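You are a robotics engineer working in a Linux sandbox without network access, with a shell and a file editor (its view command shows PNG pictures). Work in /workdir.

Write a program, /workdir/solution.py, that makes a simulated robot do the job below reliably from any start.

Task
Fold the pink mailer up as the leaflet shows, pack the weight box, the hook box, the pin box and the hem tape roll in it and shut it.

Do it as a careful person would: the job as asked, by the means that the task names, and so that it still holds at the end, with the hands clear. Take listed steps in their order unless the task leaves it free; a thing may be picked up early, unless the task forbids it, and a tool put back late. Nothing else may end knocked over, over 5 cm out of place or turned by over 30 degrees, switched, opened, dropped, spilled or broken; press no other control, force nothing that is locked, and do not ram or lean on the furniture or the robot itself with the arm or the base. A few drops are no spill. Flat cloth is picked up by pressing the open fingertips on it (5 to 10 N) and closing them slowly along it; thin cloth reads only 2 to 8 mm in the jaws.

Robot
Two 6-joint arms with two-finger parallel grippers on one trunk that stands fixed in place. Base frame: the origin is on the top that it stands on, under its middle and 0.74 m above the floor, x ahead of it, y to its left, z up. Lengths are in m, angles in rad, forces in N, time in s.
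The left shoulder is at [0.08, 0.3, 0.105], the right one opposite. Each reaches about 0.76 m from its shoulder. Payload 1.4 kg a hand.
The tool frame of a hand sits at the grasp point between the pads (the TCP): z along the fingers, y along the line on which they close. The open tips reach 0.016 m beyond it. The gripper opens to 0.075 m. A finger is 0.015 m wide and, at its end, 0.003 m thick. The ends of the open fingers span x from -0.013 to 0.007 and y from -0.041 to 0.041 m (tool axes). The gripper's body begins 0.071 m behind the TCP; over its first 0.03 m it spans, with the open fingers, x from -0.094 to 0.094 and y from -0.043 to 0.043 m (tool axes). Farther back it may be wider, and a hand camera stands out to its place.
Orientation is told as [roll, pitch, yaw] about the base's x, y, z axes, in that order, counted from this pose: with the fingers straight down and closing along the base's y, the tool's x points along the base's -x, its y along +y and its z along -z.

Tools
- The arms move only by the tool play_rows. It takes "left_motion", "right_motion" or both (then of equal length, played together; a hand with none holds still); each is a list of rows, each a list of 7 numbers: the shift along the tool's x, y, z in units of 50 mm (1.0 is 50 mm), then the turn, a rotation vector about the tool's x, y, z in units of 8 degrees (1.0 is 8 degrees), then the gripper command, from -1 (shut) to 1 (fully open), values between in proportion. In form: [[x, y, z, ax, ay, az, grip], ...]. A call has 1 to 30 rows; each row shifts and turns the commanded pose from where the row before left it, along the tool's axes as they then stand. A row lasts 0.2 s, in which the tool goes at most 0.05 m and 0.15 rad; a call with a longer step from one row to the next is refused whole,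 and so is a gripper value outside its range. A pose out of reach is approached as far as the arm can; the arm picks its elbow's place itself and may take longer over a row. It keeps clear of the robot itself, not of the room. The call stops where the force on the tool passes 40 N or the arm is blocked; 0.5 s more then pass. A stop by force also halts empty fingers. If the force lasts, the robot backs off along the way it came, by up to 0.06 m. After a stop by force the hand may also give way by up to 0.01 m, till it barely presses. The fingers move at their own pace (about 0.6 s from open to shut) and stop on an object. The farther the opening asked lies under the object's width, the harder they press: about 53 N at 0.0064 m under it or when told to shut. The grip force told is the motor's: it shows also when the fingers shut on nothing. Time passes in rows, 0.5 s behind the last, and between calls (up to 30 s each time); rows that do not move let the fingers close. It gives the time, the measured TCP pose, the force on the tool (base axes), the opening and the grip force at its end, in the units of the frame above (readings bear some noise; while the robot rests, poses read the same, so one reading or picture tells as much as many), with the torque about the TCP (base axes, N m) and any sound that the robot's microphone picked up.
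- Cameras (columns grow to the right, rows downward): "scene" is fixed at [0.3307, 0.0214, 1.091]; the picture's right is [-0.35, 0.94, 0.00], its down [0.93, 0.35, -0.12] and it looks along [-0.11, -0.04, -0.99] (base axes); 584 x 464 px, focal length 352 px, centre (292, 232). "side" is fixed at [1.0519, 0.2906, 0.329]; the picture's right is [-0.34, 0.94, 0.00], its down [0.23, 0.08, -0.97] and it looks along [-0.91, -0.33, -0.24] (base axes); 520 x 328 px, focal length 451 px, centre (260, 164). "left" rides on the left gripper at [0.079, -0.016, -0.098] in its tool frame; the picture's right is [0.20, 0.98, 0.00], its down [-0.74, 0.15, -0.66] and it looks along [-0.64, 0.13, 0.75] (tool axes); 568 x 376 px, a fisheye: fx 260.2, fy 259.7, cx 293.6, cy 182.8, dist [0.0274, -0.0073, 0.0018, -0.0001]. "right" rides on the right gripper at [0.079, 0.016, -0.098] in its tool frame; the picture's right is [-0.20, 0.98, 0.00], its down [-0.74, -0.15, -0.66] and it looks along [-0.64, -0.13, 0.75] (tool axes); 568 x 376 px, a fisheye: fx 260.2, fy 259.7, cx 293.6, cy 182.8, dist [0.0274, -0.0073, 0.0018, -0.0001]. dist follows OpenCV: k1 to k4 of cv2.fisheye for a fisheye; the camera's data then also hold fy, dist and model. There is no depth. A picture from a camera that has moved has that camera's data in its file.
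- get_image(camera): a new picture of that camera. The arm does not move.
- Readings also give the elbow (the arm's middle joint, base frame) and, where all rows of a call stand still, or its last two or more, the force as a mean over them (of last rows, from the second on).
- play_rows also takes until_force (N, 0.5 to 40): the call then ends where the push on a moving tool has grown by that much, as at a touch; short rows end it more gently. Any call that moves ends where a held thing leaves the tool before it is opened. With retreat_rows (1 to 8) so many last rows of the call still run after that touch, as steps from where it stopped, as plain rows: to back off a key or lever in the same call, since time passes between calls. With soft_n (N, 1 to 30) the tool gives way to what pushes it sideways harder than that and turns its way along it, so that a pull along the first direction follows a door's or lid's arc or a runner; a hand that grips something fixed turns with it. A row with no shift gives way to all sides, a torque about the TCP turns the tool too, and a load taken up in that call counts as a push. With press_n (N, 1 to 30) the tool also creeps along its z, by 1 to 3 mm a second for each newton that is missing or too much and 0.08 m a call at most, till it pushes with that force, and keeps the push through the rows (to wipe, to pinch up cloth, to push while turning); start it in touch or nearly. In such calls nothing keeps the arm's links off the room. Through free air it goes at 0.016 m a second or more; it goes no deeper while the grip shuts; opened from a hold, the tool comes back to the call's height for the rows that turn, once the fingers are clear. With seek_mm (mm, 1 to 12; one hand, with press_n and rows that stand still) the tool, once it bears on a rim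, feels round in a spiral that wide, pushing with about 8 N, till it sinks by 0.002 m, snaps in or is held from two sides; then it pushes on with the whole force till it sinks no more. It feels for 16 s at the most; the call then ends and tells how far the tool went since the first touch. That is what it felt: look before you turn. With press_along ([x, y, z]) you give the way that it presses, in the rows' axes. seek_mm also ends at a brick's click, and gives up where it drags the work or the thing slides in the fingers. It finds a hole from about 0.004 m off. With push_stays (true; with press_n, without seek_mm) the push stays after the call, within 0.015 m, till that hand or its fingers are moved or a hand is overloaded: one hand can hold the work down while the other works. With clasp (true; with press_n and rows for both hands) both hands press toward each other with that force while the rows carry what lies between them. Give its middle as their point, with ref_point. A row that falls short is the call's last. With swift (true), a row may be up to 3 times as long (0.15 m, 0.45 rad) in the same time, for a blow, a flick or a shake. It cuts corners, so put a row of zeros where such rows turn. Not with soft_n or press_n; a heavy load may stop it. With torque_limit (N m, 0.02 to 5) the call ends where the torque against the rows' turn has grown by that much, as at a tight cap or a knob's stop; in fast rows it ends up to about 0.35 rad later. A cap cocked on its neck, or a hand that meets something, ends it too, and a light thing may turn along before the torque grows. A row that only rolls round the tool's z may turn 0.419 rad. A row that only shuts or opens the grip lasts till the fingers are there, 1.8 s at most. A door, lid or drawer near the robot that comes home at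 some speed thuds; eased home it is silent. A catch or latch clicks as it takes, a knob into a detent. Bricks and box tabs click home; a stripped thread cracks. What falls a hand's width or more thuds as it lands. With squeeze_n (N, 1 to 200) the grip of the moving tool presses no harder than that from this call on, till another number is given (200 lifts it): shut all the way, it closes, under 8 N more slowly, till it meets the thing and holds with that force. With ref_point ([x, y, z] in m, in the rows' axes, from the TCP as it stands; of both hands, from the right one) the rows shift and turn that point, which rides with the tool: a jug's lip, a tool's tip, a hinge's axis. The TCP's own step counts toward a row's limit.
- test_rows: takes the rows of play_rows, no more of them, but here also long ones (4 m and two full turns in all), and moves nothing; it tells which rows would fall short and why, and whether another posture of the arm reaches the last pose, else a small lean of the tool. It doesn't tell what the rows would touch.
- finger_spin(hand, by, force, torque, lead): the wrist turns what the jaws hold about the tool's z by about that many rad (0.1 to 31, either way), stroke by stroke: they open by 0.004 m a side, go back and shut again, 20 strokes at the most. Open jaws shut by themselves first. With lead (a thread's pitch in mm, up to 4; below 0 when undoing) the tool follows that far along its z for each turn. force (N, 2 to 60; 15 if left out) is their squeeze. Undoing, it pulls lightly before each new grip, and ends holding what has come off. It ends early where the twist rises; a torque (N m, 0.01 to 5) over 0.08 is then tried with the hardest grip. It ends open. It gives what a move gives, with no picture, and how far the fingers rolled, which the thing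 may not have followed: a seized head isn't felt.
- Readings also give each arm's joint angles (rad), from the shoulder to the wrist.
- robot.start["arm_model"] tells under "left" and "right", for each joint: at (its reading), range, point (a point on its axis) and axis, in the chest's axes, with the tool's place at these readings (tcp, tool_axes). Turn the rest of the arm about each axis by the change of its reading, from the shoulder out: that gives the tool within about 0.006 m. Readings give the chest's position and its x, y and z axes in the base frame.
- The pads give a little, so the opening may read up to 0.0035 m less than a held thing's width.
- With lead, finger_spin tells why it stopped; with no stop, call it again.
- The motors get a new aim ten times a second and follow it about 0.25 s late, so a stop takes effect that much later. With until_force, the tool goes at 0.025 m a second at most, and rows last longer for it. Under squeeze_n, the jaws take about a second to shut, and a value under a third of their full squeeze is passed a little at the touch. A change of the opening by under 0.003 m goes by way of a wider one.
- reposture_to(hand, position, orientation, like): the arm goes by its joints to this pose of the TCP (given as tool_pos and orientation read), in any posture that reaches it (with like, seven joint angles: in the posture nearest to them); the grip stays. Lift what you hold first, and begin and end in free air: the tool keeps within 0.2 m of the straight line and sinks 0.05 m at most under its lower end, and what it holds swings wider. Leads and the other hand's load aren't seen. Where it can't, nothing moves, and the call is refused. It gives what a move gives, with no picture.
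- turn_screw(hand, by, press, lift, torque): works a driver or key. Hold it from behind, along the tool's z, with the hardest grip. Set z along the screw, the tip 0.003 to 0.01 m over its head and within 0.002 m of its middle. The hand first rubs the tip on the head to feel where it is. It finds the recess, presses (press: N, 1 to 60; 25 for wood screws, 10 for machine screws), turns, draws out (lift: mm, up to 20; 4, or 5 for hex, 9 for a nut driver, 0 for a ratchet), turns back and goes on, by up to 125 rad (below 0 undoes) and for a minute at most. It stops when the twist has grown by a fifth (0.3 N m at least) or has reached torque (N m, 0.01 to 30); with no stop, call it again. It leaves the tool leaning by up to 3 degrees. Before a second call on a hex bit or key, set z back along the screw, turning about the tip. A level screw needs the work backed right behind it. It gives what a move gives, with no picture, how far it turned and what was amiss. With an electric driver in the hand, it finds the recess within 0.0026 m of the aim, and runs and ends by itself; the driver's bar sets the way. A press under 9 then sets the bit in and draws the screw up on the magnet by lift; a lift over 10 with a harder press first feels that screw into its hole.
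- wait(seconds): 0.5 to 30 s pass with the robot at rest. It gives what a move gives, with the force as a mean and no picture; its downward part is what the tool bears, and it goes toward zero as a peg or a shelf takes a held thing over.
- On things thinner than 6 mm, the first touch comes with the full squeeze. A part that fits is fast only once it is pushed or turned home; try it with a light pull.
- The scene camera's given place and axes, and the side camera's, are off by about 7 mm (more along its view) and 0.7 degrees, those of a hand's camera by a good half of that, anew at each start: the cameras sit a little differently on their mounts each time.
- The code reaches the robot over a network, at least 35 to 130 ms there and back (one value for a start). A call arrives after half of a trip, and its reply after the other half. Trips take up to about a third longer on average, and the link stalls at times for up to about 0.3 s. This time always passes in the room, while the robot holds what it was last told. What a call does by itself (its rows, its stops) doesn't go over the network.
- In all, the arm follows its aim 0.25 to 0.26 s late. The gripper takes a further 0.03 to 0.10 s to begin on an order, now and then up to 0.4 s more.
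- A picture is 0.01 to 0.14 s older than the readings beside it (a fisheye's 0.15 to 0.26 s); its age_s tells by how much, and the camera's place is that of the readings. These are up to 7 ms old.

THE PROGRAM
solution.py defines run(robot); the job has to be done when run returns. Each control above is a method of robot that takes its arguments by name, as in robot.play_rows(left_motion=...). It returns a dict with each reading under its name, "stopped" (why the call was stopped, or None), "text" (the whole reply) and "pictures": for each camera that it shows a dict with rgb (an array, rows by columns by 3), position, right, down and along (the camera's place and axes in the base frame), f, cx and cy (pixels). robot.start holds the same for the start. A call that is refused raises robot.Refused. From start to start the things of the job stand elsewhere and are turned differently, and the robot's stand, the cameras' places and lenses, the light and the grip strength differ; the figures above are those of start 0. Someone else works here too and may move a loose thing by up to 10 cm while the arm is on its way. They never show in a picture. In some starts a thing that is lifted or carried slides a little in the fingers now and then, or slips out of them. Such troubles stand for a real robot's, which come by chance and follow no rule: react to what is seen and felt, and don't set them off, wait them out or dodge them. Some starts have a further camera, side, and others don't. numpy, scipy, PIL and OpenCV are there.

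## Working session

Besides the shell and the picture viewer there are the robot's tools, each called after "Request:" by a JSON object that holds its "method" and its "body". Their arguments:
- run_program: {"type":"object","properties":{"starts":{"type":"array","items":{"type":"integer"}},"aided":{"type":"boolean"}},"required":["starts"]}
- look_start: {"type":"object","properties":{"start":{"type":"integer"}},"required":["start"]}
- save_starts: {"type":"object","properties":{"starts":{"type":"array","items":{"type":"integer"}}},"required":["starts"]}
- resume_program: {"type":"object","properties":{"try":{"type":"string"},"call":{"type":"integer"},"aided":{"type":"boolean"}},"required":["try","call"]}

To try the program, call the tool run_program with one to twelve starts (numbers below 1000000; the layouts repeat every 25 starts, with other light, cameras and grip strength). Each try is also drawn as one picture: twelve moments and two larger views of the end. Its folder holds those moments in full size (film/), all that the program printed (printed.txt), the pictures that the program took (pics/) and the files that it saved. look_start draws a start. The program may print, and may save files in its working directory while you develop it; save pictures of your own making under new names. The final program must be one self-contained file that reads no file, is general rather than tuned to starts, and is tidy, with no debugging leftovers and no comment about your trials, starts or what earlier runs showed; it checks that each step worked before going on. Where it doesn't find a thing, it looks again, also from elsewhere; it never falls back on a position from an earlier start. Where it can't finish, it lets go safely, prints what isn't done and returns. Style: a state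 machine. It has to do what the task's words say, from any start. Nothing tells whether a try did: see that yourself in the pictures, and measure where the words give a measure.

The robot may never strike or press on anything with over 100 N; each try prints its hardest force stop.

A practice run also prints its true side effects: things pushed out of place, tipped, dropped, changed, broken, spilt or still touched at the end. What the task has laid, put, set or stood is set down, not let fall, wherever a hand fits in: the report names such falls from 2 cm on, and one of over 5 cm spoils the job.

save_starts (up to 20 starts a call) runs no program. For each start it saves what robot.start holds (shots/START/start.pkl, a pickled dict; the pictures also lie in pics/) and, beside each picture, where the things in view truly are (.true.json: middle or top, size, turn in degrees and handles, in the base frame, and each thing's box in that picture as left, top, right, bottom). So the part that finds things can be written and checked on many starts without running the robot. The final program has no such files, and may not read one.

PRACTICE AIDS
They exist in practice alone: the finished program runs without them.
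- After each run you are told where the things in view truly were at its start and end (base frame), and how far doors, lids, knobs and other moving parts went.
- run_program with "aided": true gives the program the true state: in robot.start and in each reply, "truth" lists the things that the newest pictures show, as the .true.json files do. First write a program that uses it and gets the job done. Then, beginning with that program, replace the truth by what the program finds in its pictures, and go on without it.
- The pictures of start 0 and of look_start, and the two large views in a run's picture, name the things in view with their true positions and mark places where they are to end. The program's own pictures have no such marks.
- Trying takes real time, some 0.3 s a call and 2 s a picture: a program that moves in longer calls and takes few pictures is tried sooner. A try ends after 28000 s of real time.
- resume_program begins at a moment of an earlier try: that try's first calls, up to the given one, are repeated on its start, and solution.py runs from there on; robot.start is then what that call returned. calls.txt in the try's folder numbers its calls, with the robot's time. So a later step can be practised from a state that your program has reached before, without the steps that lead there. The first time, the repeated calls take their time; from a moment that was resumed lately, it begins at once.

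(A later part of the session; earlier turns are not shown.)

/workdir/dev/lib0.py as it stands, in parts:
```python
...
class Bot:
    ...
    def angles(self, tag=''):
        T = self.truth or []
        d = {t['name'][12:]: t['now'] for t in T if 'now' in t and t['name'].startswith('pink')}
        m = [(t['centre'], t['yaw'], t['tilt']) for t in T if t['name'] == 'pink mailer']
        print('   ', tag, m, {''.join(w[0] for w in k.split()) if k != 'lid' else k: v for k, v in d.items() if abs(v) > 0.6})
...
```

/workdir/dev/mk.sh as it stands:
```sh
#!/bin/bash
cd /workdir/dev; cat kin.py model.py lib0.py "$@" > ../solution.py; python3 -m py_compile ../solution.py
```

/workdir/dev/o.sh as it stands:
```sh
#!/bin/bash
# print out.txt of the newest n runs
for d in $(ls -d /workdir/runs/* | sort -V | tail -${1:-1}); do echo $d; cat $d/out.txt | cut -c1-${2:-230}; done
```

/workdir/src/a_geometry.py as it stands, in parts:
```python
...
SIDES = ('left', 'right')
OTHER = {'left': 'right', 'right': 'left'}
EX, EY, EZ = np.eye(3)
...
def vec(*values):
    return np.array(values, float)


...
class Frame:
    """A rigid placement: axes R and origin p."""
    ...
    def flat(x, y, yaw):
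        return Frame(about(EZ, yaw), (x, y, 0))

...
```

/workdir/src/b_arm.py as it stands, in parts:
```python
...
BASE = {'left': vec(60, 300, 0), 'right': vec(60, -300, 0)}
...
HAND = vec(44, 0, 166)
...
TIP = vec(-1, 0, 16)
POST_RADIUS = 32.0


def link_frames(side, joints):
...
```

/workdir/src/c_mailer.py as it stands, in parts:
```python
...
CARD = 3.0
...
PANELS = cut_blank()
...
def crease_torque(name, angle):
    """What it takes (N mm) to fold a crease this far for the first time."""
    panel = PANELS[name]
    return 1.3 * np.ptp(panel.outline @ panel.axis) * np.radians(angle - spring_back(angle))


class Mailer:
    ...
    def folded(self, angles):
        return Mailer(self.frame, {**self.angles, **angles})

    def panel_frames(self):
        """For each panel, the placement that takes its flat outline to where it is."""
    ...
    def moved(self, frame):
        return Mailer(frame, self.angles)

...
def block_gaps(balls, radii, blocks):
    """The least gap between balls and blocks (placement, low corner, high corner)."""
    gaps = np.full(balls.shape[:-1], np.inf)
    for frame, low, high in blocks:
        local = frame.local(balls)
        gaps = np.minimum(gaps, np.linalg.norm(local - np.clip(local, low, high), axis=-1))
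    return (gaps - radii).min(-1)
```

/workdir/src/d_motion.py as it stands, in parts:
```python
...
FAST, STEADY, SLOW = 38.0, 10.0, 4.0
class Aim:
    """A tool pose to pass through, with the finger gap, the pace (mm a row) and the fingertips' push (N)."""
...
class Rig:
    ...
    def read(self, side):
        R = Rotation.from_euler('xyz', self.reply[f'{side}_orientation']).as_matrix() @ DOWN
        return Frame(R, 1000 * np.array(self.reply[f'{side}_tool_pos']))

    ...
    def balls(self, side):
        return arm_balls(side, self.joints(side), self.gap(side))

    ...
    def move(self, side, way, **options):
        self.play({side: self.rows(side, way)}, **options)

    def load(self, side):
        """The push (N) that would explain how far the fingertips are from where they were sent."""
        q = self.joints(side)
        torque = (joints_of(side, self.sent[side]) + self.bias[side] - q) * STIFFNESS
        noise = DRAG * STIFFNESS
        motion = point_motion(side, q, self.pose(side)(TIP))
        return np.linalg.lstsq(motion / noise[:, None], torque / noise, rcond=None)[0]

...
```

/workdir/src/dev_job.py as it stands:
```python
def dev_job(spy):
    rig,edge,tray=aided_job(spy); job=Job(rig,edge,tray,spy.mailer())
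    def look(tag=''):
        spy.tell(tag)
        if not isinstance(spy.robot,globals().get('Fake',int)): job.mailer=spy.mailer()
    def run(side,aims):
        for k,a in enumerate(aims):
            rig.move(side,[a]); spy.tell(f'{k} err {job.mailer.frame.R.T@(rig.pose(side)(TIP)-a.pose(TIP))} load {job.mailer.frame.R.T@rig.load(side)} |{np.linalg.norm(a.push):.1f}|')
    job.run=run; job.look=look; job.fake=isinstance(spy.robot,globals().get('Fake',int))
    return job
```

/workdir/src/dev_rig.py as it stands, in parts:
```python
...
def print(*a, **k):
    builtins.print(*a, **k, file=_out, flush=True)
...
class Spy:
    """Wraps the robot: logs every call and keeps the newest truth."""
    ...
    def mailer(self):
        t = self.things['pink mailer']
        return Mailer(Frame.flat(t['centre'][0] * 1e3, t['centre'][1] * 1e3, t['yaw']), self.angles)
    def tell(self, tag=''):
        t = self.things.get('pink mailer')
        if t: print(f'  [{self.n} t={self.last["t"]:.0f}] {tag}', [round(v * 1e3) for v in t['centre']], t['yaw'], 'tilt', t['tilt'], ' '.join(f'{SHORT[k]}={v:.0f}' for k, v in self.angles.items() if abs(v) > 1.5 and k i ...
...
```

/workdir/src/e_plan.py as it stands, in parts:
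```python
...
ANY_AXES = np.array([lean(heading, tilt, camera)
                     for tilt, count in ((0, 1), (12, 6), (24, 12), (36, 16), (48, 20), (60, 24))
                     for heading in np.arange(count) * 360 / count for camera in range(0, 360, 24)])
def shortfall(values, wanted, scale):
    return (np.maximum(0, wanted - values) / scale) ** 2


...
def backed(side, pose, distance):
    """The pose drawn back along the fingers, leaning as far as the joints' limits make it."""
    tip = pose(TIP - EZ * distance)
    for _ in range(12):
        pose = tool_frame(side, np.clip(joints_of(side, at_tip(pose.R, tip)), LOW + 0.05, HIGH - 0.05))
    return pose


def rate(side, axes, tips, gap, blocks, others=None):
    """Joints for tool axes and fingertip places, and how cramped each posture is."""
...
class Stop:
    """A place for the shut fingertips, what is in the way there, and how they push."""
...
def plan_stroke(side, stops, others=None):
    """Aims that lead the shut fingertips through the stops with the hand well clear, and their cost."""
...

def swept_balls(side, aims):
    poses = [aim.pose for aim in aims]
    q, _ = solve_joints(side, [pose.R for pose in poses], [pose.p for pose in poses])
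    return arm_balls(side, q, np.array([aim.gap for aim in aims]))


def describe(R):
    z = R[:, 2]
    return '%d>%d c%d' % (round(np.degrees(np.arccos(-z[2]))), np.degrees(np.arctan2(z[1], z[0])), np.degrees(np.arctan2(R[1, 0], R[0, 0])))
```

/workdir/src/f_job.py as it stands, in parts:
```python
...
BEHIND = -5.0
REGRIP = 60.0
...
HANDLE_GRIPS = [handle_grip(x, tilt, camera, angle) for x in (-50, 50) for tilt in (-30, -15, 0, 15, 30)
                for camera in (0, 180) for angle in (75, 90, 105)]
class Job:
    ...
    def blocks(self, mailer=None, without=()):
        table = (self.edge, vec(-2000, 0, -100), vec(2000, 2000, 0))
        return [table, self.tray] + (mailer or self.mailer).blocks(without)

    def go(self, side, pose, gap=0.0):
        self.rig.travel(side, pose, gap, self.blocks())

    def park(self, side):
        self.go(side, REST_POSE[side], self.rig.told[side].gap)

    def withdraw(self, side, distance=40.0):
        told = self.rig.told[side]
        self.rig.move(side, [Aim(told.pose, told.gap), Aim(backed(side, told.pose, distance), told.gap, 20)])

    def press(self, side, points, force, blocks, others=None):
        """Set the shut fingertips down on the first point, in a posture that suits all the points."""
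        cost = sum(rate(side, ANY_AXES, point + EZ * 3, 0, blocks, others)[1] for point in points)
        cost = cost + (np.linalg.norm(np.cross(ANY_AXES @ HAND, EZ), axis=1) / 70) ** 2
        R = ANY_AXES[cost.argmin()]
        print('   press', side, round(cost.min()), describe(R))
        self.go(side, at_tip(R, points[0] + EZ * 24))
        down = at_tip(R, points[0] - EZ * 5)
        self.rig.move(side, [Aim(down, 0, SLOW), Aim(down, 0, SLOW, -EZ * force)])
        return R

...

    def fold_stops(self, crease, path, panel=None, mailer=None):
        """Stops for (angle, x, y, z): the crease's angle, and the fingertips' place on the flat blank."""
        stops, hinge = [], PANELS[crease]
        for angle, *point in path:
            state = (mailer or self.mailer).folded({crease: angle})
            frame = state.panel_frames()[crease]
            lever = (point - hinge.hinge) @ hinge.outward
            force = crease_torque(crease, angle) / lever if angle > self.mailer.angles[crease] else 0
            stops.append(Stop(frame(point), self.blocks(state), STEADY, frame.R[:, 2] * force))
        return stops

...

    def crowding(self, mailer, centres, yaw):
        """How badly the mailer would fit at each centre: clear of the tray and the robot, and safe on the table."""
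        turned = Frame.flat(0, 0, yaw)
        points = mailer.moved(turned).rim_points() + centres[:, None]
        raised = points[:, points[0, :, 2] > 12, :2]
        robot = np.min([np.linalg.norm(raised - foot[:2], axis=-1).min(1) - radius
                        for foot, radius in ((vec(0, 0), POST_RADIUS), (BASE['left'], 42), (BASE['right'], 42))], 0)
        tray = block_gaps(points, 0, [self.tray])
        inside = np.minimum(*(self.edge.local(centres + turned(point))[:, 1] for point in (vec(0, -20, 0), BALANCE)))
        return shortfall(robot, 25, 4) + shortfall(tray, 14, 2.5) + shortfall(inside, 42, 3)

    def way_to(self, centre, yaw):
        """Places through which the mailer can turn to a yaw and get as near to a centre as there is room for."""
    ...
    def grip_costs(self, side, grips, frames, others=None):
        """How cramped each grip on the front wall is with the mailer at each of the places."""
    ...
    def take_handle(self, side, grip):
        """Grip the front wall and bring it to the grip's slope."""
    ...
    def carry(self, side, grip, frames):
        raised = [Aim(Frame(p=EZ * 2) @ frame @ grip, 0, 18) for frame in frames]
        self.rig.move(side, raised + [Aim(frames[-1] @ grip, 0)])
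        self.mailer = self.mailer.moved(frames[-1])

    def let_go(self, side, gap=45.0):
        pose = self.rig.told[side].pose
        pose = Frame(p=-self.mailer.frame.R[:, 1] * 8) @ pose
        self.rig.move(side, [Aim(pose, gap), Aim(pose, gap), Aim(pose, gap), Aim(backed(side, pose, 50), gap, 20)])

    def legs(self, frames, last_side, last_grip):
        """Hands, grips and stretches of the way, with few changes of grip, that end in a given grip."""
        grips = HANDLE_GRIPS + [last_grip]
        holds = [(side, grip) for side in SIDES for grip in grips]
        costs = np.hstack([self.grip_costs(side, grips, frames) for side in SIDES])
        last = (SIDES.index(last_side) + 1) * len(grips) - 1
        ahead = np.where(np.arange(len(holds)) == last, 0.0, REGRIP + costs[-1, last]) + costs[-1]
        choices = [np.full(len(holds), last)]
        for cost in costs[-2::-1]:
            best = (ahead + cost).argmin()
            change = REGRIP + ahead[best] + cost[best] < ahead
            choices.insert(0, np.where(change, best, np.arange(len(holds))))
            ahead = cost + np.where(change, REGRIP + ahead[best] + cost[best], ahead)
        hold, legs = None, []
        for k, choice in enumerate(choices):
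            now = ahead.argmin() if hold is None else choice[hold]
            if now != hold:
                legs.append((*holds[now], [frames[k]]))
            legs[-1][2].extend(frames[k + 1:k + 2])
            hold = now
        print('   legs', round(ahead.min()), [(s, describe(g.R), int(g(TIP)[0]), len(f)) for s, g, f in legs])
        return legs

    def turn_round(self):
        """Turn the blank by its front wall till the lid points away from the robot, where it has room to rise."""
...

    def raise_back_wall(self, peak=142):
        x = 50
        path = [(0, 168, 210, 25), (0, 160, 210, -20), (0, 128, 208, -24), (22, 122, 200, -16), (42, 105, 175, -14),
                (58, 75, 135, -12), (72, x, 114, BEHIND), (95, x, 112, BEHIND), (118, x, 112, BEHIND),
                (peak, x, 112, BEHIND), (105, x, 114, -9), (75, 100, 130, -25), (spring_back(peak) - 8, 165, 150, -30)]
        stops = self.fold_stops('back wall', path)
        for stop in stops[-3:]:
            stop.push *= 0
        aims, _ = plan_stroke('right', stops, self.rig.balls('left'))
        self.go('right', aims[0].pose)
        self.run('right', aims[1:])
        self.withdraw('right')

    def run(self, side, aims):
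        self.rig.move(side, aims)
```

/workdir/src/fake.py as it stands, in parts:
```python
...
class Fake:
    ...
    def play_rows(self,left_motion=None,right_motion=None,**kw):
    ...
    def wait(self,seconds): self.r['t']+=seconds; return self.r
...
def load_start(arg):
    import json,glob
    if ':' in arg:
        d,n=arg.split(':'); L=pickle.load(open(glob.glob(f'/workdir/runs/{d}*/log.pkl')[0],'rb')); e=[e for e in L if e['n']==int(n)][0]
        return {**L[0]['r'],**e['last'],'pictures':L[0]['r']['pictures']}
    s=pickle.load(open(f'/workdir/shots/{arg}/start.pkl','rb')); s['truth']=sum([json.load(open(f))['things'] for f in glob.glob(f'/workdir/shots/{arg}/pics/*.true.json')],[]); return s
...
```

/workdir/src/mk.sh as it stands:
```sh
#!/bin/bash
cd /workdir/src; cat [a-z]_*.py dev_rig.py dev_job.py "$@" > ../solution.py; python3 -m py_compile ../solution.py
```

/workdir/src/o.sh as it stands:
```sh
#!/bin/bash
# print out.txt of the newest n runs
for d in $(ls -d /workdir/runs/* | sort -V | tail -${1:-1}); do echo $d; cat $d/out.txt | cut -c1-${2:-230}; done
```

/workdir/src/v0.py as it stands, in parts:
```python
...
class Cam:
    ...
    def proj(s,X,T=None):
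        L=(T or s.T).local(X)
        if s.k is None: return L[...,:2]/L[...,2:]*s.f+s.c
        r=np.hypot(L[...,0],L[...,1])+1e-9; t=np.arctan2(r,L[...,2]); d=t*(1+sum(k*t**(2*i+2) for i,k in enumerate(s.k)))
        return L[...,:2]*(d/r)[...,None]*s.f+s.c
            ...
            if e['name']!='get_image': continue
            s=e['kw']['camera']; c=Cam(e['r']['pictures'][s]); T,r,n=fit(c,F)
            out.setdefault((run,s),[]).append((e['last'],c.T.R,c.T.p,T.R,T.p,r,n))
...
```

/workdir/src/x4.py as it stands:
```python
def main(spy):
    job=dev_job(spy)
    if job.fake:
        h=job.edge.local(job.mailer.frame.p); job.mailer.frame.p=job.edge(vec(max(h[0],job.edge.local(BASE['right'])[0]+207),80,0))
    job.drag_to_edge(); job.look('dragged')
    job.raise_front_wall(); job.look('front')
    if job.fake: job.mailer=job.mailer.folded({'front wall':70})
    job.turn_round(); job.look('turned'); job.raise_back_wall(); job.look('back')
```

View /workdir/runs/029_start11/film.png

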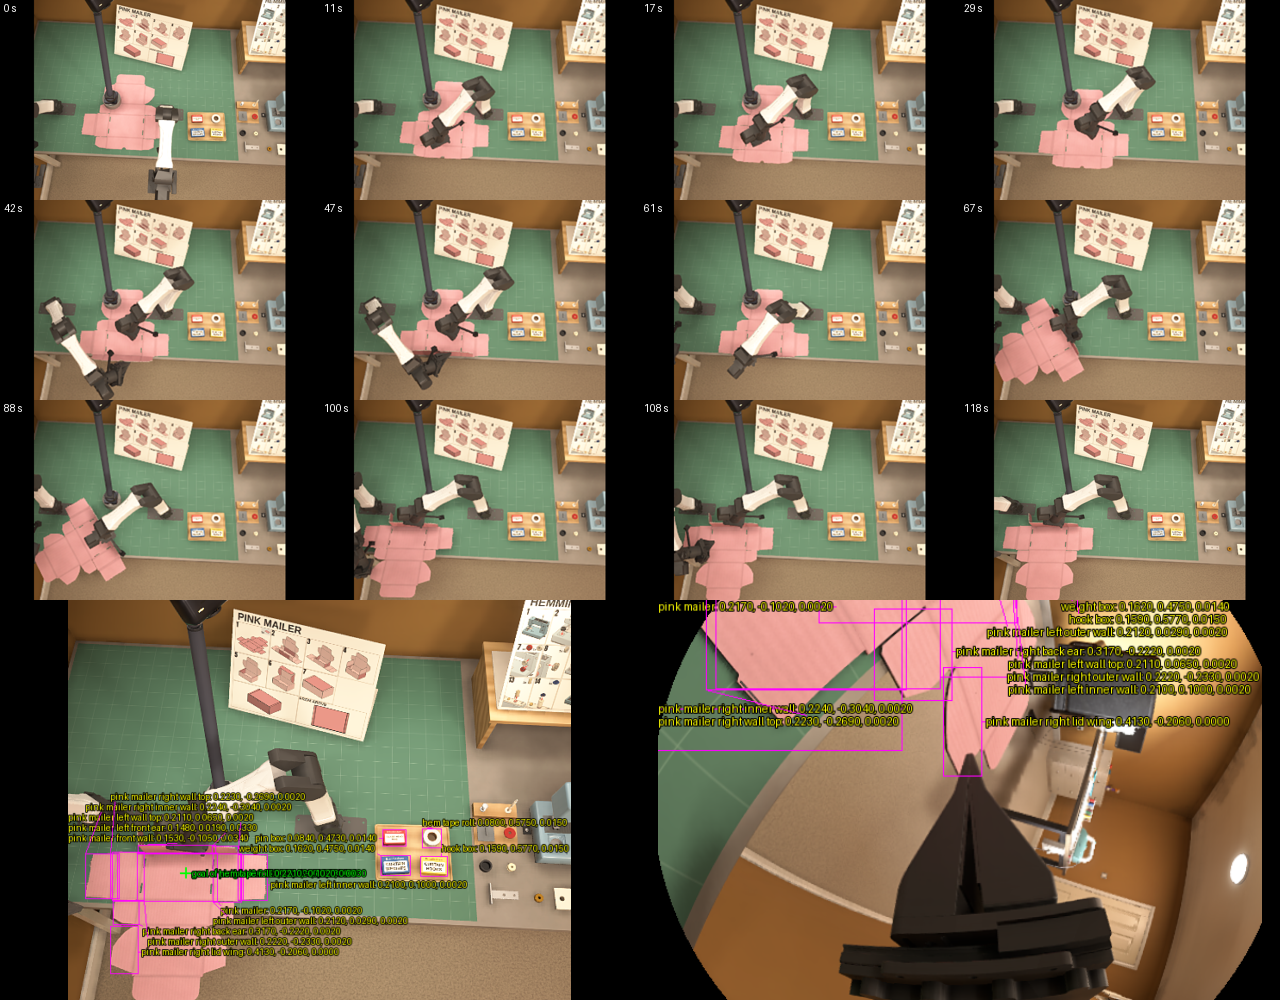

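```bash
cd /workdir/src; cat v0.py | head -40; python3 - <<'EOF'
import cv2,numpy as np,json,glob
print(glob.glob('/workdir/shots/11/pics/*'))
im=cv2.imread('/workdir/runs/029_start11/film/11_118s.png'); print(im.shape)
EOF
```

```text
for f in ('a_geometry','b_arm','c_mailer'): exec(open(f+'.py').read())
import pickle,glob
from scipy.ndimage import map_coordinates
np.set_printoptions(precision=1,suppress=True,linewidth=200)
class Cam:
    def __init__(s,p):
        s.rgb=p['rgb']; R=np.column_stack([p['right'],p['down'],p['along']]); s.T=Frame(Rotation.from_matrix(R).as_matrix(),1e3*np.array(p['position']))
        s.f=vec(p['f'],p.get('fy',p['f'])); s.c=vec(p['cx'],p['cy']); s.k=p['dist'] if p.get('model')=='fisheye' else None
        x=np.log(s.rgb.astype('f4')+8); s.pink=cv2.GaussianBlur(np.clip(x[...,0]+x[...,2]-2*x[...,1],-.3,.35)*(1),(0,0),.6); s.dark=s.rgb.max(2)<85
        s.pink[s.dark&(s.pink>0)]=0
    def proj(s,X,T=None):
        L=(T or s.T).local(X)
        if s.k is None: return L[...,:2]/L[...,2:]*s.f+s.c
        r=np.hypot(L[...,0],L[...,1])+1e-9; t=np.arctan2(r,L[...,2]); d=t*(1+sum(k*t**(2*i+2) for i,k in enumerate(s.k)))
        return L[...,:2]*(d/r)[...,None]*s.f+s.c
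def samp(im,uv,cval=np.nan): return map_coordinates(im,[uv[...,1],uv[...,0]],order=1,cval=cval)
def outline_samples():
    from matplotlib.path import Path
def inside(P):
    m=np.zeros(len(P),bool)
    for p in PANELS.values():
        c=p.outline[:,:2].astype('f4'); m|=np.array([cv2.pointPolygonTest(c,(float(x),float(y)),False)>=0 for x,y in P[:,:2]])
    return m
S=[];N=[]
for p in PANELS.values():
    o=p.outline; mid=o.mean(0)
    for a,b in zip(o,np.roll(o,-1,0)):
        L=np.linalg.norm(b-a); n=np.cross(b-a,EZ)/L; n*=np.sign(n@(a-mid)); k=max(1,int(L/4))
        for t in (np.arange(k)+.5)/k: S.append(a+(b-a)*t); N.append(n)
S=np.array(S);N=np.array(N); keep=~inside(S+N*5)&~inside(S+N*2); S=S[keep];N=N[keep]
for sx in (1,-1):
    for sy in (1,-1):
        for y in np.arange(23,45,3): S=np.vstack([S,[88.5*sx,y*sy,1.5],[93*sx,y*sy,1.5]]); N=np.vstack([N,[sx,0,0],[-sx,0,0]])
        for k in range(3): S=np.vstack([S,[90.7*sx,20.5*sy,1.5],[90.7*sx,47*sy,1.5]]); N=np.vstack([N,[0,sy,0],[0,-sy,0]])
def fit(c,F):
    X=F(S); Nw=N@F.R.T; T=c.T; best=None
    if c.k is not None:
        blur=cv2.GaussianBlur(c.pink,(0,0),3)
        for a in np.arange(-8,8.1,1.5):
          for b in np.arange(-8,8.1,1.5):
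['/workdir/shots/11/pics/000_scene.png', '/workdir/shots/11/pics/000_left.json', '/workdir/shots/11/pics/000_left.png', '/workdir/shots/11/pics/000_side.true.json', '/workdir/shots/11/pics/000_scene.json', '/workdir/shots/11/pics/000_scene.true.json', '/workdir/shots/11/pics/000_right.true.json', '/workdir/shots/11/pics/000_right.png', '/workdir/shots/11/pics/000_left.true.json', '/workdir/shots/11/pics/000_side.json', '/workdir/shots/11/pics/000_right.json', '/workdir/shots/11/pics/000_side.png']
(400, 640, 3)
```

```bash
cd /workdir/src; cat > t.py <<'EOF'
exec(open('v0.py').read().split('def outline_samples')[0])
tiles=[]
for n,name in ((11,'scene'),(16,'scene'),(11,'side'),(0,'side'),(4,'side'),(6,'side')):
    s=pickle.load(open(f'/workdir/shots/{n}/start.pkl','rb'))
    if name not in s['pictures']: continue
    c=Cam(s['pictures'][name]); 
    for by in (300,-300):
        uv=c.proj(vec(60,by,25)); 
        if not(0<uv[0]<c.rgb.shape[1] and 0<uv[1]<c.rgb.shape[0]): continue
        k=4; M=np.array([[k,0,200-k*uv[0]],[0,k,150-k*uv[1]]]); im=cv2.warpAffine(np.ascontiguousarray(c.rgb[...,::-1]),M,(400,300),flags=cv2.INTER_CUBIC)
        im=np.clip(255*(im/255.)**.6,0,255).astype('u1')
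        P=np.array([(15,-100,0),(105,-100,0),(105,100,0),(15,100,0)],float)+[0,by,0]
        cv2.polylines(im,[(c.proj(P)*k+M[:,2]).astype('i4')],True,(0,255,255),1); cv2.putText(im,f'{n}{name}{by}',(5,15),0,.5,(255,255,255)); tiles.append(im)
tiles=tiles[:6]
while len(tiles)%3: tiles.append(tiles[0]*0)
cv2.imwrite('/tmp/a.png',np.vstack([np.hstack(tiles[i:i+3]) for i in range(0,len(tiles),3)]))
EOF
python3 t.py
```

```text
(no output)
```

View /tmp/a.png

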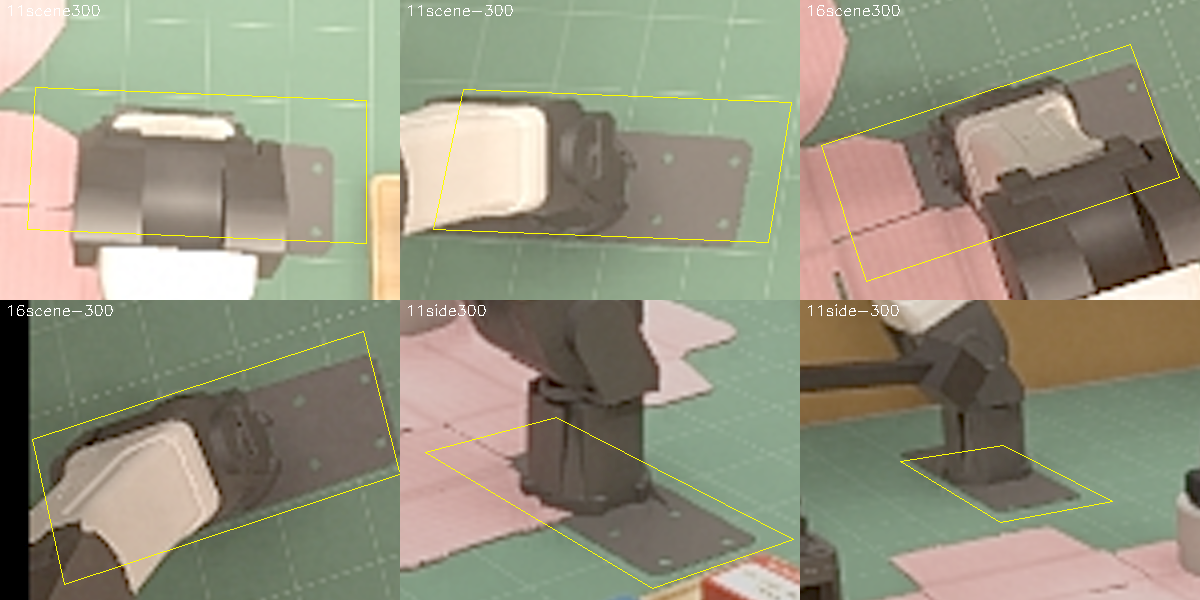

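```bash
cd /workdir/src
python3 - <<'EOF'
s=open('b_arm.py').read()
s=s.replace("POST_RADIUS = 32.0\n","POST_RADIUS = 32.0\nFEET = [(Frame(p=base), vec(-42, -99, 0), vec(42, 99, 57)) for base in BASE.values()]\n")
open('b_arm.py','w').write(s)
s=open('f_job.py').read()
s=s.replace("return [table, self.tray] + (mailer","return [table, self.tray] + FEET + (mailer")
a=s.index("        raised = points[:, points[0");b=s.index("        tray = block_gaps(points")
s=s[:a]+'''        raised = points[:, points[0, :, 2] > 6]
        robot = np.minimum(np.linalg.norm(raised[..., :2], axis=-1).min(1) - POST_RADIUS, block_gaps(raised, 0, FEET))
'''+s[b:]
s=s.replace("shortfall(robot, 25, 4)","shortfall(robot, 20, 3)")
open('f_job.py','w').write(s)
EOF
./mk.sh x4.py; cat > t.py <<'EOF'
exec(open('fake.py').read().split("if __name__")[0])
seen={}
for n in range(25):
    s=load_start(str(n)); spy=Spy(Fake(s)); t=spy.things.get('notions order tray')
    m=spy.things['pink mailer']
    key=(tuple(round(v*1e3) for v in m['centre'][:2]),tuple(round(v*1e3) for v in t['centre'][:2]) if t else None)
    seen.setdefault(key,[]).append((n,t and t['yaw']))
for k,v in sorted(seen.items(),key=str): print(k,v)
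EOF
python3 t.py
```

```text
((127, -141), (324, 191)) [(8, 145.0)]
((127, -71), (368, 313)) [(1, 60.0)]
((140, 90), (121, 525)) [(11, 92.0)]
((140, 90), (181, 581)) [(16, -176.0)]
((163, -35), (348, 382)) [(10, -123.0)]
((163, -35), (356, 296)) [(19, 125.0)]
((163, -35), (368, 347)) [(24, -136.0)]
((163, -35), (372, 283)) [(13, 124.0)]
((163, -35), (384, 344)) [(15, -35.0)]
((163, -35), (395, 386)) [(23, -26.0)]
((163, -35), (422, 337)) [(6, -82.0)]
((163, -35), (438, 253)) [(21, 42.0)]
((233, 35), (377, 419)) [(7, -58.0)]
((233, 35), (382, 416)) [(2, 131.0)]
((233, 35), (392, 380)) [(20, -48.0)]
((233, 35), (396, 414)) [(14, 20.0)]
((233, 35), (445, 470)) [(22, 62.0)]
((233, 35), (529, 265)) [(4, -141.0)]
((92, -106), (347, 241)) [(17, -132.0)]
((92, -106), (356, 274)) [(3, 99.0)]
((92, -106), (365, 154)) [(9, 109.0)]
((92, -106), (402, 207)) [(12, 173.0)]
((92, -106), (402, 228)) [(0, -46.0)]
((92, -106), (408, 160)) [(18, -30.0)]
((92, -106), (417, 231)) [(5, -128.0)]
```

```bash
cd /workdir/src; python3 - <<'EOF'
s=open('f_job.py').read()
a=s.index("    def fold_stops(");b=s.index("    def crowding(")
s=s[:a]+'''    def stop_at(self, panel, angles, point, pushing=False, mailer=None):
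        """A stop at a place on the flat blank, carried along by a panel as the creases fold to the angles."""
        state, part = (mailer or self.mailer).folded(angles), PANELS[panel]
        frame = state.panel_frames()[panel]
        force = crease_torque(panel, state.angles[panel]) / ((point - part.hinge) @ part.outward) if pushing else 0
        return Stop(frame(point), self.blocks(state), STEADY, frame.R[:, 2] * force)

    def wall_stops(self, wall, x, peak=142):
        """Stops that fold the front or back wall well past upright and let it come back."""
        y = PANELS[wall].outward[1]
        stops = [self.stop_at(wall, {wall: angle}, vec(x, 112 * y, BEHIND), True) for angle in (65, 90, 115, peak)]
        return stops + [self.stop_at(wall, {wall: 105}, vec(x, 114 * y, -9))]

    def front_wall_stops(self, x=45):
        path = [(0, x, -150, 25), (0, x, -146, -20), (0, x, -121, -24), (30, x, -114, -14)]
        stops = [self.stop_at('front wall', {'front wall': angle}, vec(*point)) for angle, *point in path]
        return stops + self.wall_stops('front wall', x) + [self.stop_at('front wall', {'front wall': 70}, vec(x, -125, -22))]

    def back_wall_stops(self, x=50):
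        path = [(0, 0, 112, 285, 25), (0, 0, 106, 280, -20), (0, 0, 74, 254, -22), (18, 12, 72, 246, -12),
                (34, 22, 68, 215, -12), (48, 22, 60, 170, -12)]
        stops = [self.stop_at('lid', {'back wall': wall, 'lid': lid}, vec(*point)) for wall, lid, *point in path]
        return stops + self.wall_stops('back wall', x) + [self.stop_at('back wall', {'back wall': 68}, vec(x + 20, 125, -28))]

    def fold_wall(self, wall, stops, hold):
        """The left hand pins the floor down while the right hand's fingertips push the wall over."""
        aims, _ = plan_stroke('right', stops)
        self.press('left', [self.mailer.frame(hold)], 8, self.blocks(self.mailer.folded({wall: 142, 'lid': -25})),
                   swept_balls('right', aims[-5:-2]))
        aims, _ = plan_stroke('right', stops, self.rig.balls('left'))
        self.go('right', aims[0].pose)
        self.run('right', aims[1:])
        self.mailer = self.mailer.folded({wall: 70})
        self.withdraw('right')
        self.withdraw('left')

    def raise_front_wall(self):
        self.fold_wall('front wall', self.front_wall_stops(), vec(35, 15, CARD))

    def raise_back_wall(self):
        self.fold_wall('back wall', self.back_wall_stops(), vec(40, -10, CARD))

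'''+s[b:]
s=s[:s.index("    def raise_back_wall(self, peak")]+s[s.index("    def run(self, side, aims)"):]
s=s.replace('''        cost = sum(rate(side, ANY_AXES, point + EZ * 3, 0, blocks, others)[1] for point in points)
        cost = cost + (np.linalg.norm(np.cross(ANY_AXES @ HAND, EZ), axis=1) / 70) ** 2
        R = ANY_AXES[cost.argmin()]
        print('   press', side, round(cost.min()), describe(R))
''','''        R, _ = plan_press(side, points, blocks, others)
''')
open('f_job.py','w').write(s)
s=open('e_plan.py').read()
s=s.replace('''def swept_balls''','''def plan_press(side, points, blocks, others=None):
    """Tool axes that suit pressing down on all the points, and their cost."""
    cost = sum(rate(side, ANY_AXES, point + EZ * 3, 0, blocks, others)[1] for point in points)
    cost = cost + (np.linalg.norm(np.cross(ANY_AXES @ HAND, EZ), axis=1) / 70) ** 2
    print('   press', side, np.round(cost.min()), describe(ANY_AXES[cost.argmin()]))
    return ANY_AXES[cost.argmin()], cost.min()


def swept_balls''')
open('e_plan.py','w').write(s)
EOF
./mk.sh x4.py; cat > t.py <<'EOF'
exec(open('fake.py').read().split("if __name__")[0])
jobs={n:dev_job(Spy(Fake(load_start(str(n))))) for n in (0,8,9,18,17,11)}
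for n,j in jobs.items():
    j.mailer=j.mailer.folded({'front wall':80})
    out=[]
    for yaw in (210,225,240,255,270):
        grid=np.mgrid[150:330:10,-200:30:10,0:1].reshape(3,-1).T.astype(float)
        c=j.crowding(j.mailer,grid,yaw); k=(c+((grid[:,:2]-(235,-70))**2).sum(1)/40**2).argmin(); out.append((yaw,*grid[k,:2].astype(int).tolist(),round(c[k])))
    print(n,out)
j=jobs[0]
for x,y,yaw in ((235,-70,210),(235,-70,225),(235,-70,240),(235,-70,255)):
    print(x,y,yaw); j.mailer=j.mailer.moved(Frame.flat(x,y,yaw))
    st=j.back_wall_stops(); aims,_=plan_stroke('right',st)
    plan_press('left',[j.mailer.frame(vec(40,-10,3))],j.blocks(j.mailer.folded({'back wall':142,'lid':-25})),swept_balls('right',aims[-5:-2]))
EOF
python3 t.py
```

```text
0 [(210, 230, -80, 0), (225, 230, -70, 0), (240, 230, -80, 0), (255, 240, -80, 0), (270, 230, -70, 0)]
8 [(210, 240, -90, 0), (225, 180, -120, 0), (240, 150, -90, 4), (255, 230, -150, 0), (270, 210, -120, 0)]
9 [(210, 170, -150, 0), (225, 150, -140, 0), (240, 230, -70, 31), (255, 150, -50, 5), (270, 200, -130, 0)]
18 [(210, 200, -100, 0), (225, 200, -110, 0), (240, 170, -80, 0), (255, 150, -50, 0), (270, 220, -110, 0)]
17 [(210, 230, -70, 0), (225, 210, -110, 0), (240, 170, -80, 0), (255, 150, -50, 3), (270, 220, -90, 0)]
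11 [(210, 230, -70, 0), (225, 230, -70, 0), (240, 230, -70, 0), (255, 220, -50, 0), (270, 220, -70, 0)]
235 -70 210
   stroke right 11 [0, 0, 0, 0, 0, 0, 0, 0, 0, 0, 0, 0] ['48>72 c72', '48>72 c72', '60>75 c69', '60>75 c69', '60>75 c69', '60>90 c56', '60>105 c52', '60>105 c52', '60>119 c54', '48>126 c85', '48>126 c85', '48>108 c60']
   press left 75.0 60>-75 c7
235 -70 225
   stroke right 10 [0, 0, 0, 1, 1, 0, 0, 0, 0, 0, 0, 0] ['48>72 c130', '48>72 c130', '60>75 c138', '60>75 c138', '60>75 c154', '60>90 c173', '60>105 c-166', '60>105 c-166', '60>105 c-166', '60>105 c-166', '60>105 c-166', '60>90 c173']
   press left 66.0 60>-59 c39
235 -70 240
   stroke right 17 [0, 0, 0, 2, 1, 0, 5, 0, 0, 0, 0, 0] ['48>72 c166', '48>72 c166', '60>75 c166', '60>75 c166', '60>90 c160', '60>90 c173', '60>105 c-166', '60>105 c-166', '60>105 c-166', '60>105 c-166', '60>105 c-166', '60>90 c-173']
   press left 66.0 48>-72 c22
235 -70 255
   stroke right 45 [0, 0, 0, 3, 21, 2, 8, 1, 0, 0, 1, 0] ['36>90 c170', '48>90 c171', '60>90 c173', '60>90 c173', '60>90 c173', '60>105 c-179', '60>119 c-159', '48>126 c-144', '48>126 c-144', '48>126 c-144', '48>126 c-160', '48>108 c-166']
   press left 80.0 36>-22 c71
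```

```bash
cd /workdir/src; cat > t.py <<'EOF'
exec(open('fake.py').read().split("if __name__")[0])
j=dev_job(Spy(Fake(load_start('0')))); j.mailer=j.mailer.folded({'front wall':70})
_p=print; print=lambda *a,**k:None
for x,y,yaw in ((230,-80,210),(230,-70,225),(170,-150,210),(200,-110,225)):
    j.mailer=j.mailer.moved(Frame.flat(x,y,yaw))
    st=j.back_wall_stops(); aims,c=plan_stroke('right',st); _p(x,y,yaw,round(c))
    for lid in (-25,-40,-55):
        _p('  lid',lid,[(hy,describe(R),round(c)) for hy in (-20,-10,5) for R,c in [plan_press('left',[j.mailer.frame(vec(40,hy,3))],j.blocks(j.mailer.folded({'back wall':138,'lid':lid,'tuck flap':-10})),swept_balls('right',aims[-5:-2]))]])
EOF
python3 t.py
```

```text
230 -80 210 12
  lid -25 [(-20, '36>-22 c-138', 53), (-10, '36>-90 c19', 66), (5, '36>-67 c23', 81)]
  lid -40 [(-20, '24>-90 c22', 5), (-10, '24>-59 c24', 16), (5, '36>-22 c-138', 19)]
  lid -55 [(-20, '24>-120 c21', 0), (-10, '24>-90 c22', 2), (5, '36>-112 c17', 6)]
230 -70 225 10
  lid -25 [(-20, '24>-30 c49', 42), (-10, '36>-67 c43', 59), (5, '36>-45 c47', 71)]
  lid -40 [(-20, '24>-30 c-142', 6), (-10, '24>-59 c46', 7), (5, '36>-90 c19', 19)]
  lid -55 [(-20, '12>-59 c47', 0), (-10, '24>-90 c45', 0), (5, '24>-59 c46', 5)]
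170 -150 210 117
  lid -25 [(-20, '36>-112 c-3', 65), (-10, '36>-67 c-166', 76), (5, '36>-157 c-170', 93)]
  lid -40 [(-20, '24>-90 c22', 22), (-10, '36>-112 c17', 22), (5, '36>-90 c19', 35)]
  lid -55 [(-20, '24>-120 c21', 0), (-10, '24>-59 c-166', 4), (5, '36>-112 c17', 6)]
200 -110 225 16
  lid -25 [(-20, '36>-90 c19', 64), (-10, '36>-90 c19', 62), (5, '60>-75 c32', 77)]
  lid -40 [(-20, '24>-30 c-142', 9), (-10, '24>-59 c46', 13), (5, '36>-90 c19', 19)]
  lid -55 [(-20, '12>-59 c47', 2), (-10, '24>-90 c45', 0), (5, '24>-59 c46', 4)]
```

```bash
cd /workdir/src; python3 - <<'EOF'
s=open('f_job.py').read()
a=s.index("    def legs(");b=s.index("    def run(self, side, aims)")
s=s[:a]+'''    def legs(self, frames):
        """Hands, grips and the stretches of the way that they carry, with few changes of grip."""
        holds = [(side, grip) for side in SIDES for grip in HANDLE_GRIPS]
        costs = np.hstack([self.grip_costs(side, HANDLE_GRIPS, frames) for side in SIDES])
        ahead, choices = costs[-1], []
        for cost in costs[-2::-1]:
            best = (ahead + cost).argmin()
            changed = REGRIP + ahead[best] + cost[best]
            choices.insert(0, np.where(changed < ahead, best, np.arange(len(holds))))
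            ahead = cost + np.minimum(changed, ahead)
        hold, legs = None, []
        for k, choice in enumerate(choices):
            now = ahead.argmin() if hold is None else choice[hold]
            if now != hold:
                legs.append((*holds[now], [frames[k]]))
            legs[-1][2].append(frames[k + 1])
            hold = now
        print('   legs', np.round(ahead.min()), [(s, describe(g.R), int(g(TIP)[0]), len(f)) for s, g, f in legs])
        return legs

    def move_mailer(self, centre, yaw):
        """Slide and turn the mailer by its front wall."""
        for side, grip, frames in self.legs(self.way_to(centre, yaw)):
            self.park(OTHER[side])
            self.take_handle(side, grip)
            self.carry(side, grip, frames)
            self.let_go(side)
            self.look('carried')

'''+s[b:]
s=s.replace("self.mailer.folded({wall: 142, 'lid': -25})","self.mailer.folded({wall: 138, **yielding})").replace("def fold_wall(self, wall, stops, hold):","def fold_wall(self, wall, stops, hold, yielding):")
s=s.replace("vec(35, 15, CARD))","vec(35, 10, CARD), {})").replace("vec(40, -10, CARD))","vec(40, -15, CARD), {'lid': -42, 'tuck flap': -10})")
s=s.replace("self.press('left', [self.mailer.frame(hold)], 8,","self.press('left', [self.mailer.frame(hold)], 10,")
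s=s.replace('''        self.rig.move(side, [Aim(pose, gap), Aim(pose, gap), Aim(pose, gap), Aim(backed(side, pose, 50), gap, 20)])
''','''        self.rig.move(side, [Aim(pose, gap), Aim(pose, gap), Aim(pose, gap), Aim(backed(side, pose, 50), gap, 20)])
        self.mailer = self.mailer.folded({'front wall': 70})
''')
open('f_job.py','w').write(s)
s=open('x4.py').read()
s=s.replace("job.turn_round(); job.look('turned');","job.move_mailer(vec(230,-75),222);")
open('x4.py','w').write(s)
s=open('dev_job.py').read()
s=s.replace('''            rig.move(side,[a]); spy.tell(''','''            rig.move(side,[a])
            if not job.fake: spy.tell(''')
open('dev_job.py','w').write(s)
EOF
./mk.sh x4.py; python3 fake.py 0 11 | grep -v -e gap\ 0 -e carried | cut -c1-250
```

```text
  [0 t=0] dragged [92, -106, 2] 45.0 tilt 0 
   stroke right 4 [0, 0, 0, 0, 0, 0, 0, 0, 0, 0] ['48>108 c-149', '48>108 c-149', '48>108 c-149', '48>108 c-149', '48>108 c-149', '48>108 c-149', '48>108 c-149', '48>108 c-149', '48>108 c-149', '48>90 c-154']
   press left 0.0 24>-90 c45
   stroke right 4 [0, 0, 0, 0, 0, 0, 0, 0, 0, 0] ['48>108 c-149', '48>108 c-149', '48>108 c-149', '48>108 c-149', '48>108 c-149', '48>108 c-149', '48>108 c-149', '48>108 c-149', '48>108 c-149', '48>90 c-154']
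  [14 t=26] front [92, -106, 2] 45.0 tilt 0 
   way 2 [(200, -125, 0), (210, -115, 0), (220, -105, 0), (230, -95, 0), (230, -85, 0), (230, -75, 0), (230, -75, 0), (230, -75, 0), (230, -75, 0), (230, -75, 0), (230, -75, 0), (230, -75, 0)]
   legs 12.0 [('left', '15>-90 c0', 50, 13)]
   stroke right 10 [0, 0, 0, 1, 0, 0, 0, 0, 0, 0, 0, 0] ['48>72 c130', '48>72 c130', '60>75 c138', '60>75 c138', '60>75 c154', '60>90 c173', '60>105 c-166', '60>105 c-166', '60>119 c-159', '60>119 c-159', '60>105 c-166', '48>108 c-166']
   press left 4.0 24>-90 c22
   stroke right 10 [0, 0, 0, 1, 0, 0, 0, 0, 0, 0, 0, 0] ['48>72 c130', '48>72 c130', '60>75 c138', '60>75 c138', '60>75 c154', '60>90 c173', '60>105 c-166', '60>105 c-166', '60>119 c-159', '60>119 c-159', '60>105 c-166', '48>108 c-166']
   FAKE: robot gap 52, table gap -28
   FAKE: robot gap 52, table gap -56
   FAKE: robot gap 52, table gap -43
  [38 t=79] back [92, -106, 2] 45.0 tilt 0 
robot time 79 cpu 6.4
  [0 t=0] dragged [140, 90, 2] 90.0 tilt 0 
   stroke right 15 [0, 0, 3, 3, 2, 1, 0, 1, 0, 0] ['60>119 c161', '60>119 c161', '60>119 c-174', '60>119 c-174', '60>119 c-174', '60>119 c-174', '60>119 c-174', '60>119 c-174', '60>119 c161', '48>108 c155']
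   press left 1.0 24>-30 c70
   stroke right 15 [0, 0, 3, 3, 2, 1, 0, 1, 0, 0] ['60>119 c161', '60>119 c161', '60>119 c-174', '60>119 c-174', '60>119 c-174', '60>119 c-174', '60>119 c-174', '60>119 c-174', '60>119 c161', '48>108 c155']
   FAKE: robot gap 52, table gap -15
   FAKE: robot gap 52, table gap -64
   FAKE: robot gap 52, table gap -56
   FAKE: robot gap 52, table gap -43
   FAKE: robot gap 52, table gap -7
   FAKE: robot gap 52, table gap 6
   FAKE: robot gap 39, table gap -15
   FAKE: robot gap 52, table gap -12
  [14 t=26] front [140, 90, 2] 90.0 tilt 0 
   way 9 [(230, 55, 1), (230, 25, 1), (230, 5, 0), (230, -15, 0), (230, -25, 0), (230, -35, 0), (230, -45, 0), (230, -55, 0), (230, -65, 0)]
   legs 0.0 [('left', '0>0 c0', -50, 10)]
   stroke right 17 [0, 0, 4, 1, 0, 0, 0, 0, 0, 0, 0, 0] ['24>59 c122', '24>59 c122', '36>67 c125', '60>75 c138', '60>75 c154', '60>90 c173', '60>105 c-166', '60>105 c-166', '60>119 c-159', '60>119 c-159', '60>105 c-166', '48>108 c-166']
   press left 4.0 24>-90 c22
   stroke right 17 [0, 0, 4, 1, 0, 0, 0, 0, 0, 0, 0, 0] ['24>59 c122', '24>59 c122', '36>67 c125', '60>75 c138', '60>75 c154', '60>90 c173', '60>105 c-166', '60>105 c-166', '60>119 c-159', '60>119 c-159', '60>105 c-166', '48>108 c-166']
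   FAKE: robot gap 50, table gap -3
   FAKE: robot gap 50, table gap 4
  [37 t=79] back [140, 90, 2] 90.0 tilt 0 
robot time 79 cpu 4.6
```

Request:
{"method": "run_program", "body": {"starts": [0], "aided": true}}

```text
start 0: the program ran to its end; ended at 108 s after 47 calls; force stops 0; side effects: hem mailer right dust is still touched; picture: runs/030_start0/film.png
truly, at the start (base frame, m): pink mailer middle [0.092, -0.106, 0.002], turned 45.0 degrees; weight box middle [0.339, 0.238, 0.014], turned -42.0 degrees; pink mailer inside top [0.089, -0.103, 0.003], turned 45.0 degrees; hook box middle [0.41, 0.164, 0.015], turned -49.0 degrees; pin box middle [0.395, 0.292, 0.014], turned -44.0 degrees; hem tape roll middle [0.466, 0.219, 0.015], turned -46.0 degrees; notions order tray middle [0.402, 0.228, 0.005], turned -46.0 degrees; bobbin cover middle [0.481, 0.403, 0.018], turned 45.0 degrees; thread guide post middle [0.431, 0.445, 0.027], turned 45.0 degrees; bobbin case middle [0.544, 0.332, 0.007], turned 45.0 degrees; pin rack middle [0.484, 0.442, 0.009], turned 45.0 degrees; spool felt middle [0.528, 0.45, 0.015], turned 45.0 degrees; spool pin middle [0.481, 0.495, 0.051], turned 45.0 degrees; wound bobbin middle [0.594, 0.382, 0.006], turned 45.0 degrees; hem guide middle [0.629, 0.31, 0.008], turned 45.0 degrees; pink mailer right front ear middle [0.247, -0.086, 0.002], turned to -0.0 degrees (shut 90.0, open 0.0)
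truly, at the end (base frame, m): pink mailer middle [0.238, -0.077, 0.002], turned -135.0 degrees; weight box middle [0.339, 0.238, 0.014], turned -42.0 degrees; pink mailer inside top [0.241, -0.08, 0.003], turned -135.0 degrees; hook box middle [0.41, 0.164, 0.015], turned -49.0 degrees; pin box middle [0.395, 0.292, 0.014], turned -44.0 degrees; hem tape roll middle [0.466, 0.219, 0.015], turned -46.0 degrees; pink mailer right lid wing middle [0.261, -0.258, 0.101], turned to 0.5 degrees (shut 90.0, open 0.0); pink mailer front wall middle [0.185, -0.023, 0.031], turned to 67.3 degrees (shut 90.0, open 0.0); pink mailer right back ear middle [0.207, -0.222, 0.027], turned to 0.4 degrees (shut 90.0, open 0.0); pink mailer lid middle [0.34, -0.18, 0.1], turned to -9.9 degrees (shut 90.0, open 0.0); pink mailer right front ear middle [0.097, -0.109, 0.03], turned to -0.7 degrees (shut 90.0, open 0.0); pink mailer back wall middle [0.296, -0.136, 0.028], turned to 55.6 degrees (shut 90.0, open 0.0); pink mailer right outer wall middle [0.145, -0.169, 0.002], turned to 0.1 degrees (shut 90.0, open 0.0); pink mailer tuck flap middle [0.385, -0.225, 0.165], turned to -1.3 degrees (shut 90.0, open 0.0); pink mailer right wall top middle [0.12, -0.194, 0.002], turned to -0.0 degrees (shut 90.0, open 0.0); pink mailer left front ear middle [0.273, 0.064, 0.03], turned to -0.7 degrees (shut 90.0, open 0.0)
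truly, parts that move: pink mailer right front ear turns from 90 (shut) to 0 (open) degrees: -0 at the start, -0.7 to -0 on the way, -0.7 at the end; pink mailer front wall turns from 90 (shut) to 0 (open) degrees: 0 at the start, 0 to 134.6 on the way, 67.3 at the end; pink mailer back wall turns from 90 (shut) to 0 (open) degrees: -0 at the start, -0.3 to 126.2 on the way, 55.6 at the end; pink mailer right outer wall turns from 90 (shut) to 0 (open) degrees: 0 at the start, 0 to 0.4 on the way, 0.1 at the end; pink mailer right back ear turns from 90 (shut) to 0 (open) degrees: 0 at the start, 0 to 0.4 on the way, 0.4 at the end; pink mailer right wall top turns from 90 (shut) to 0 (open) degrees: 0 at the start, 0 to 0 on the way, -0 at the end; pink mailer left outer wall turns from 90 (shut) to 0 (open) degrees: 0 at the start, 0 to 0.1 on the way, 0 at the end; pink mailer left front ear turns from 90 (shut) to 0 (open) degrees: -0 at the start, -0.7 to -0 on the way, -0.7 at the end
```

```bash
cd /workdir/src; ./o.sh 1 170 | sed -n '/front \[/,$p' | grep -v -e stroke -e way
```

```text
  [23 t=46] front [194, -148, 2] 46.0 tilt 0 fw=68
   legs 12.0 [('left', '15>-90 c0', 50, 13)]
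   gap 2.9
  [30 t=69] carried [238, -79, 8] -137.0 tilt 4 fw=68
   press left 3.0 24>-90 c22
  [35 t=88] 0 err [ 1.  -0.7  0.3] load [-1.9 -0.5 -0.9] |0.0| [238, -79, 2] -137.0 tilt 0 fw=68
  [36 t=90] 1 err [ 4.3 -0.2 -3. ] load [-2.9 -1.6  0. ] |0.0| [238, -78, 2] -136.0 tilt 0 fw=67
  [37 t=92] 2 err [ 4.3 -1.8 -8. ] load [-2.  -0.5  1.1] |0.0| [238, -77, 2] -136.0 tilt 0 fw=67 bw=18 lid=11
  [38 t=94] 3 err [-0.5  6.  -2.4] load [-2.3 -2.7 -1.2] |0.0| [238, -77, 2] -135.0 tilt 0 fw=67 bw=38 lid=11
  [39 t=96] 4 err [-1.8  7.3 -2.3] load [-0.7 -3.9 -1.2] |0.0| [238, -77, 2] -135.0 tilt 0 fw=67 bw=47 lid=8
  [40 t=98] 5 err [-1.2 -0.2  8.4] load [-1.4 -8.2 -4.2] |3.2| [238, -77, 2] -135.0 tilt 0 fw=67 bw=68
  [41 t=99] 6 err [-1.  -5.   7.2] load [-0.5 -4.8 -2.4] |4.2| [238, -77, 2] -135.0 tilt 0 fw=67 bw=90
  [42 t=100] 7 err [-0.7 -4.   6.1] load [-0.8 -6.  -4.7] |5.2| [238, -77, 2] -135.0 tilt 0 fw=67 bw=108 lid=-5
  [43 t=102] 8 err [-0.1 -1.7  7.8] load [-2.6 -7.6 -8.9] |6.3| [238, -77, 2] -135.0 tilt 0 fw=67 bw=126 lid=-30
  [44 t=103] 9 err [-0.7  0.5  1.6] load [0.7 1.  0.3] |0.0| [238, -77, 2] -135.0 tilt 0 fw=67 bw=96 lid=-10
  [45 t=105] 10 err [-0.1 -1.6 -1.2] load [1.4 1.9 0.9] |0.0| [238, -77, 2] -135.0 tilt 0 fw=67 bw=60 lid=-10
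  [47 t=108] back [238, -77, 2] -135.0 tilt 0 fw=67 bw=56 lid=-10
```

```bash
cd /workdir/src
cat > x5.py <<'EOF'
def main(spy):
    spy.tell('start')
    for s in (5,20):
        spy.wait(seconds=s); spy.tell('held')
    spy.play_rows(right_motion=[[0,0,-.3,0,0,0,-1]]*7); spy.tell('off')
    for s in (3,15):
        spy.wait(seconds=s); spy.tell('free')
EOF
./mk.sh x5.py
```

```text
(no output)
```

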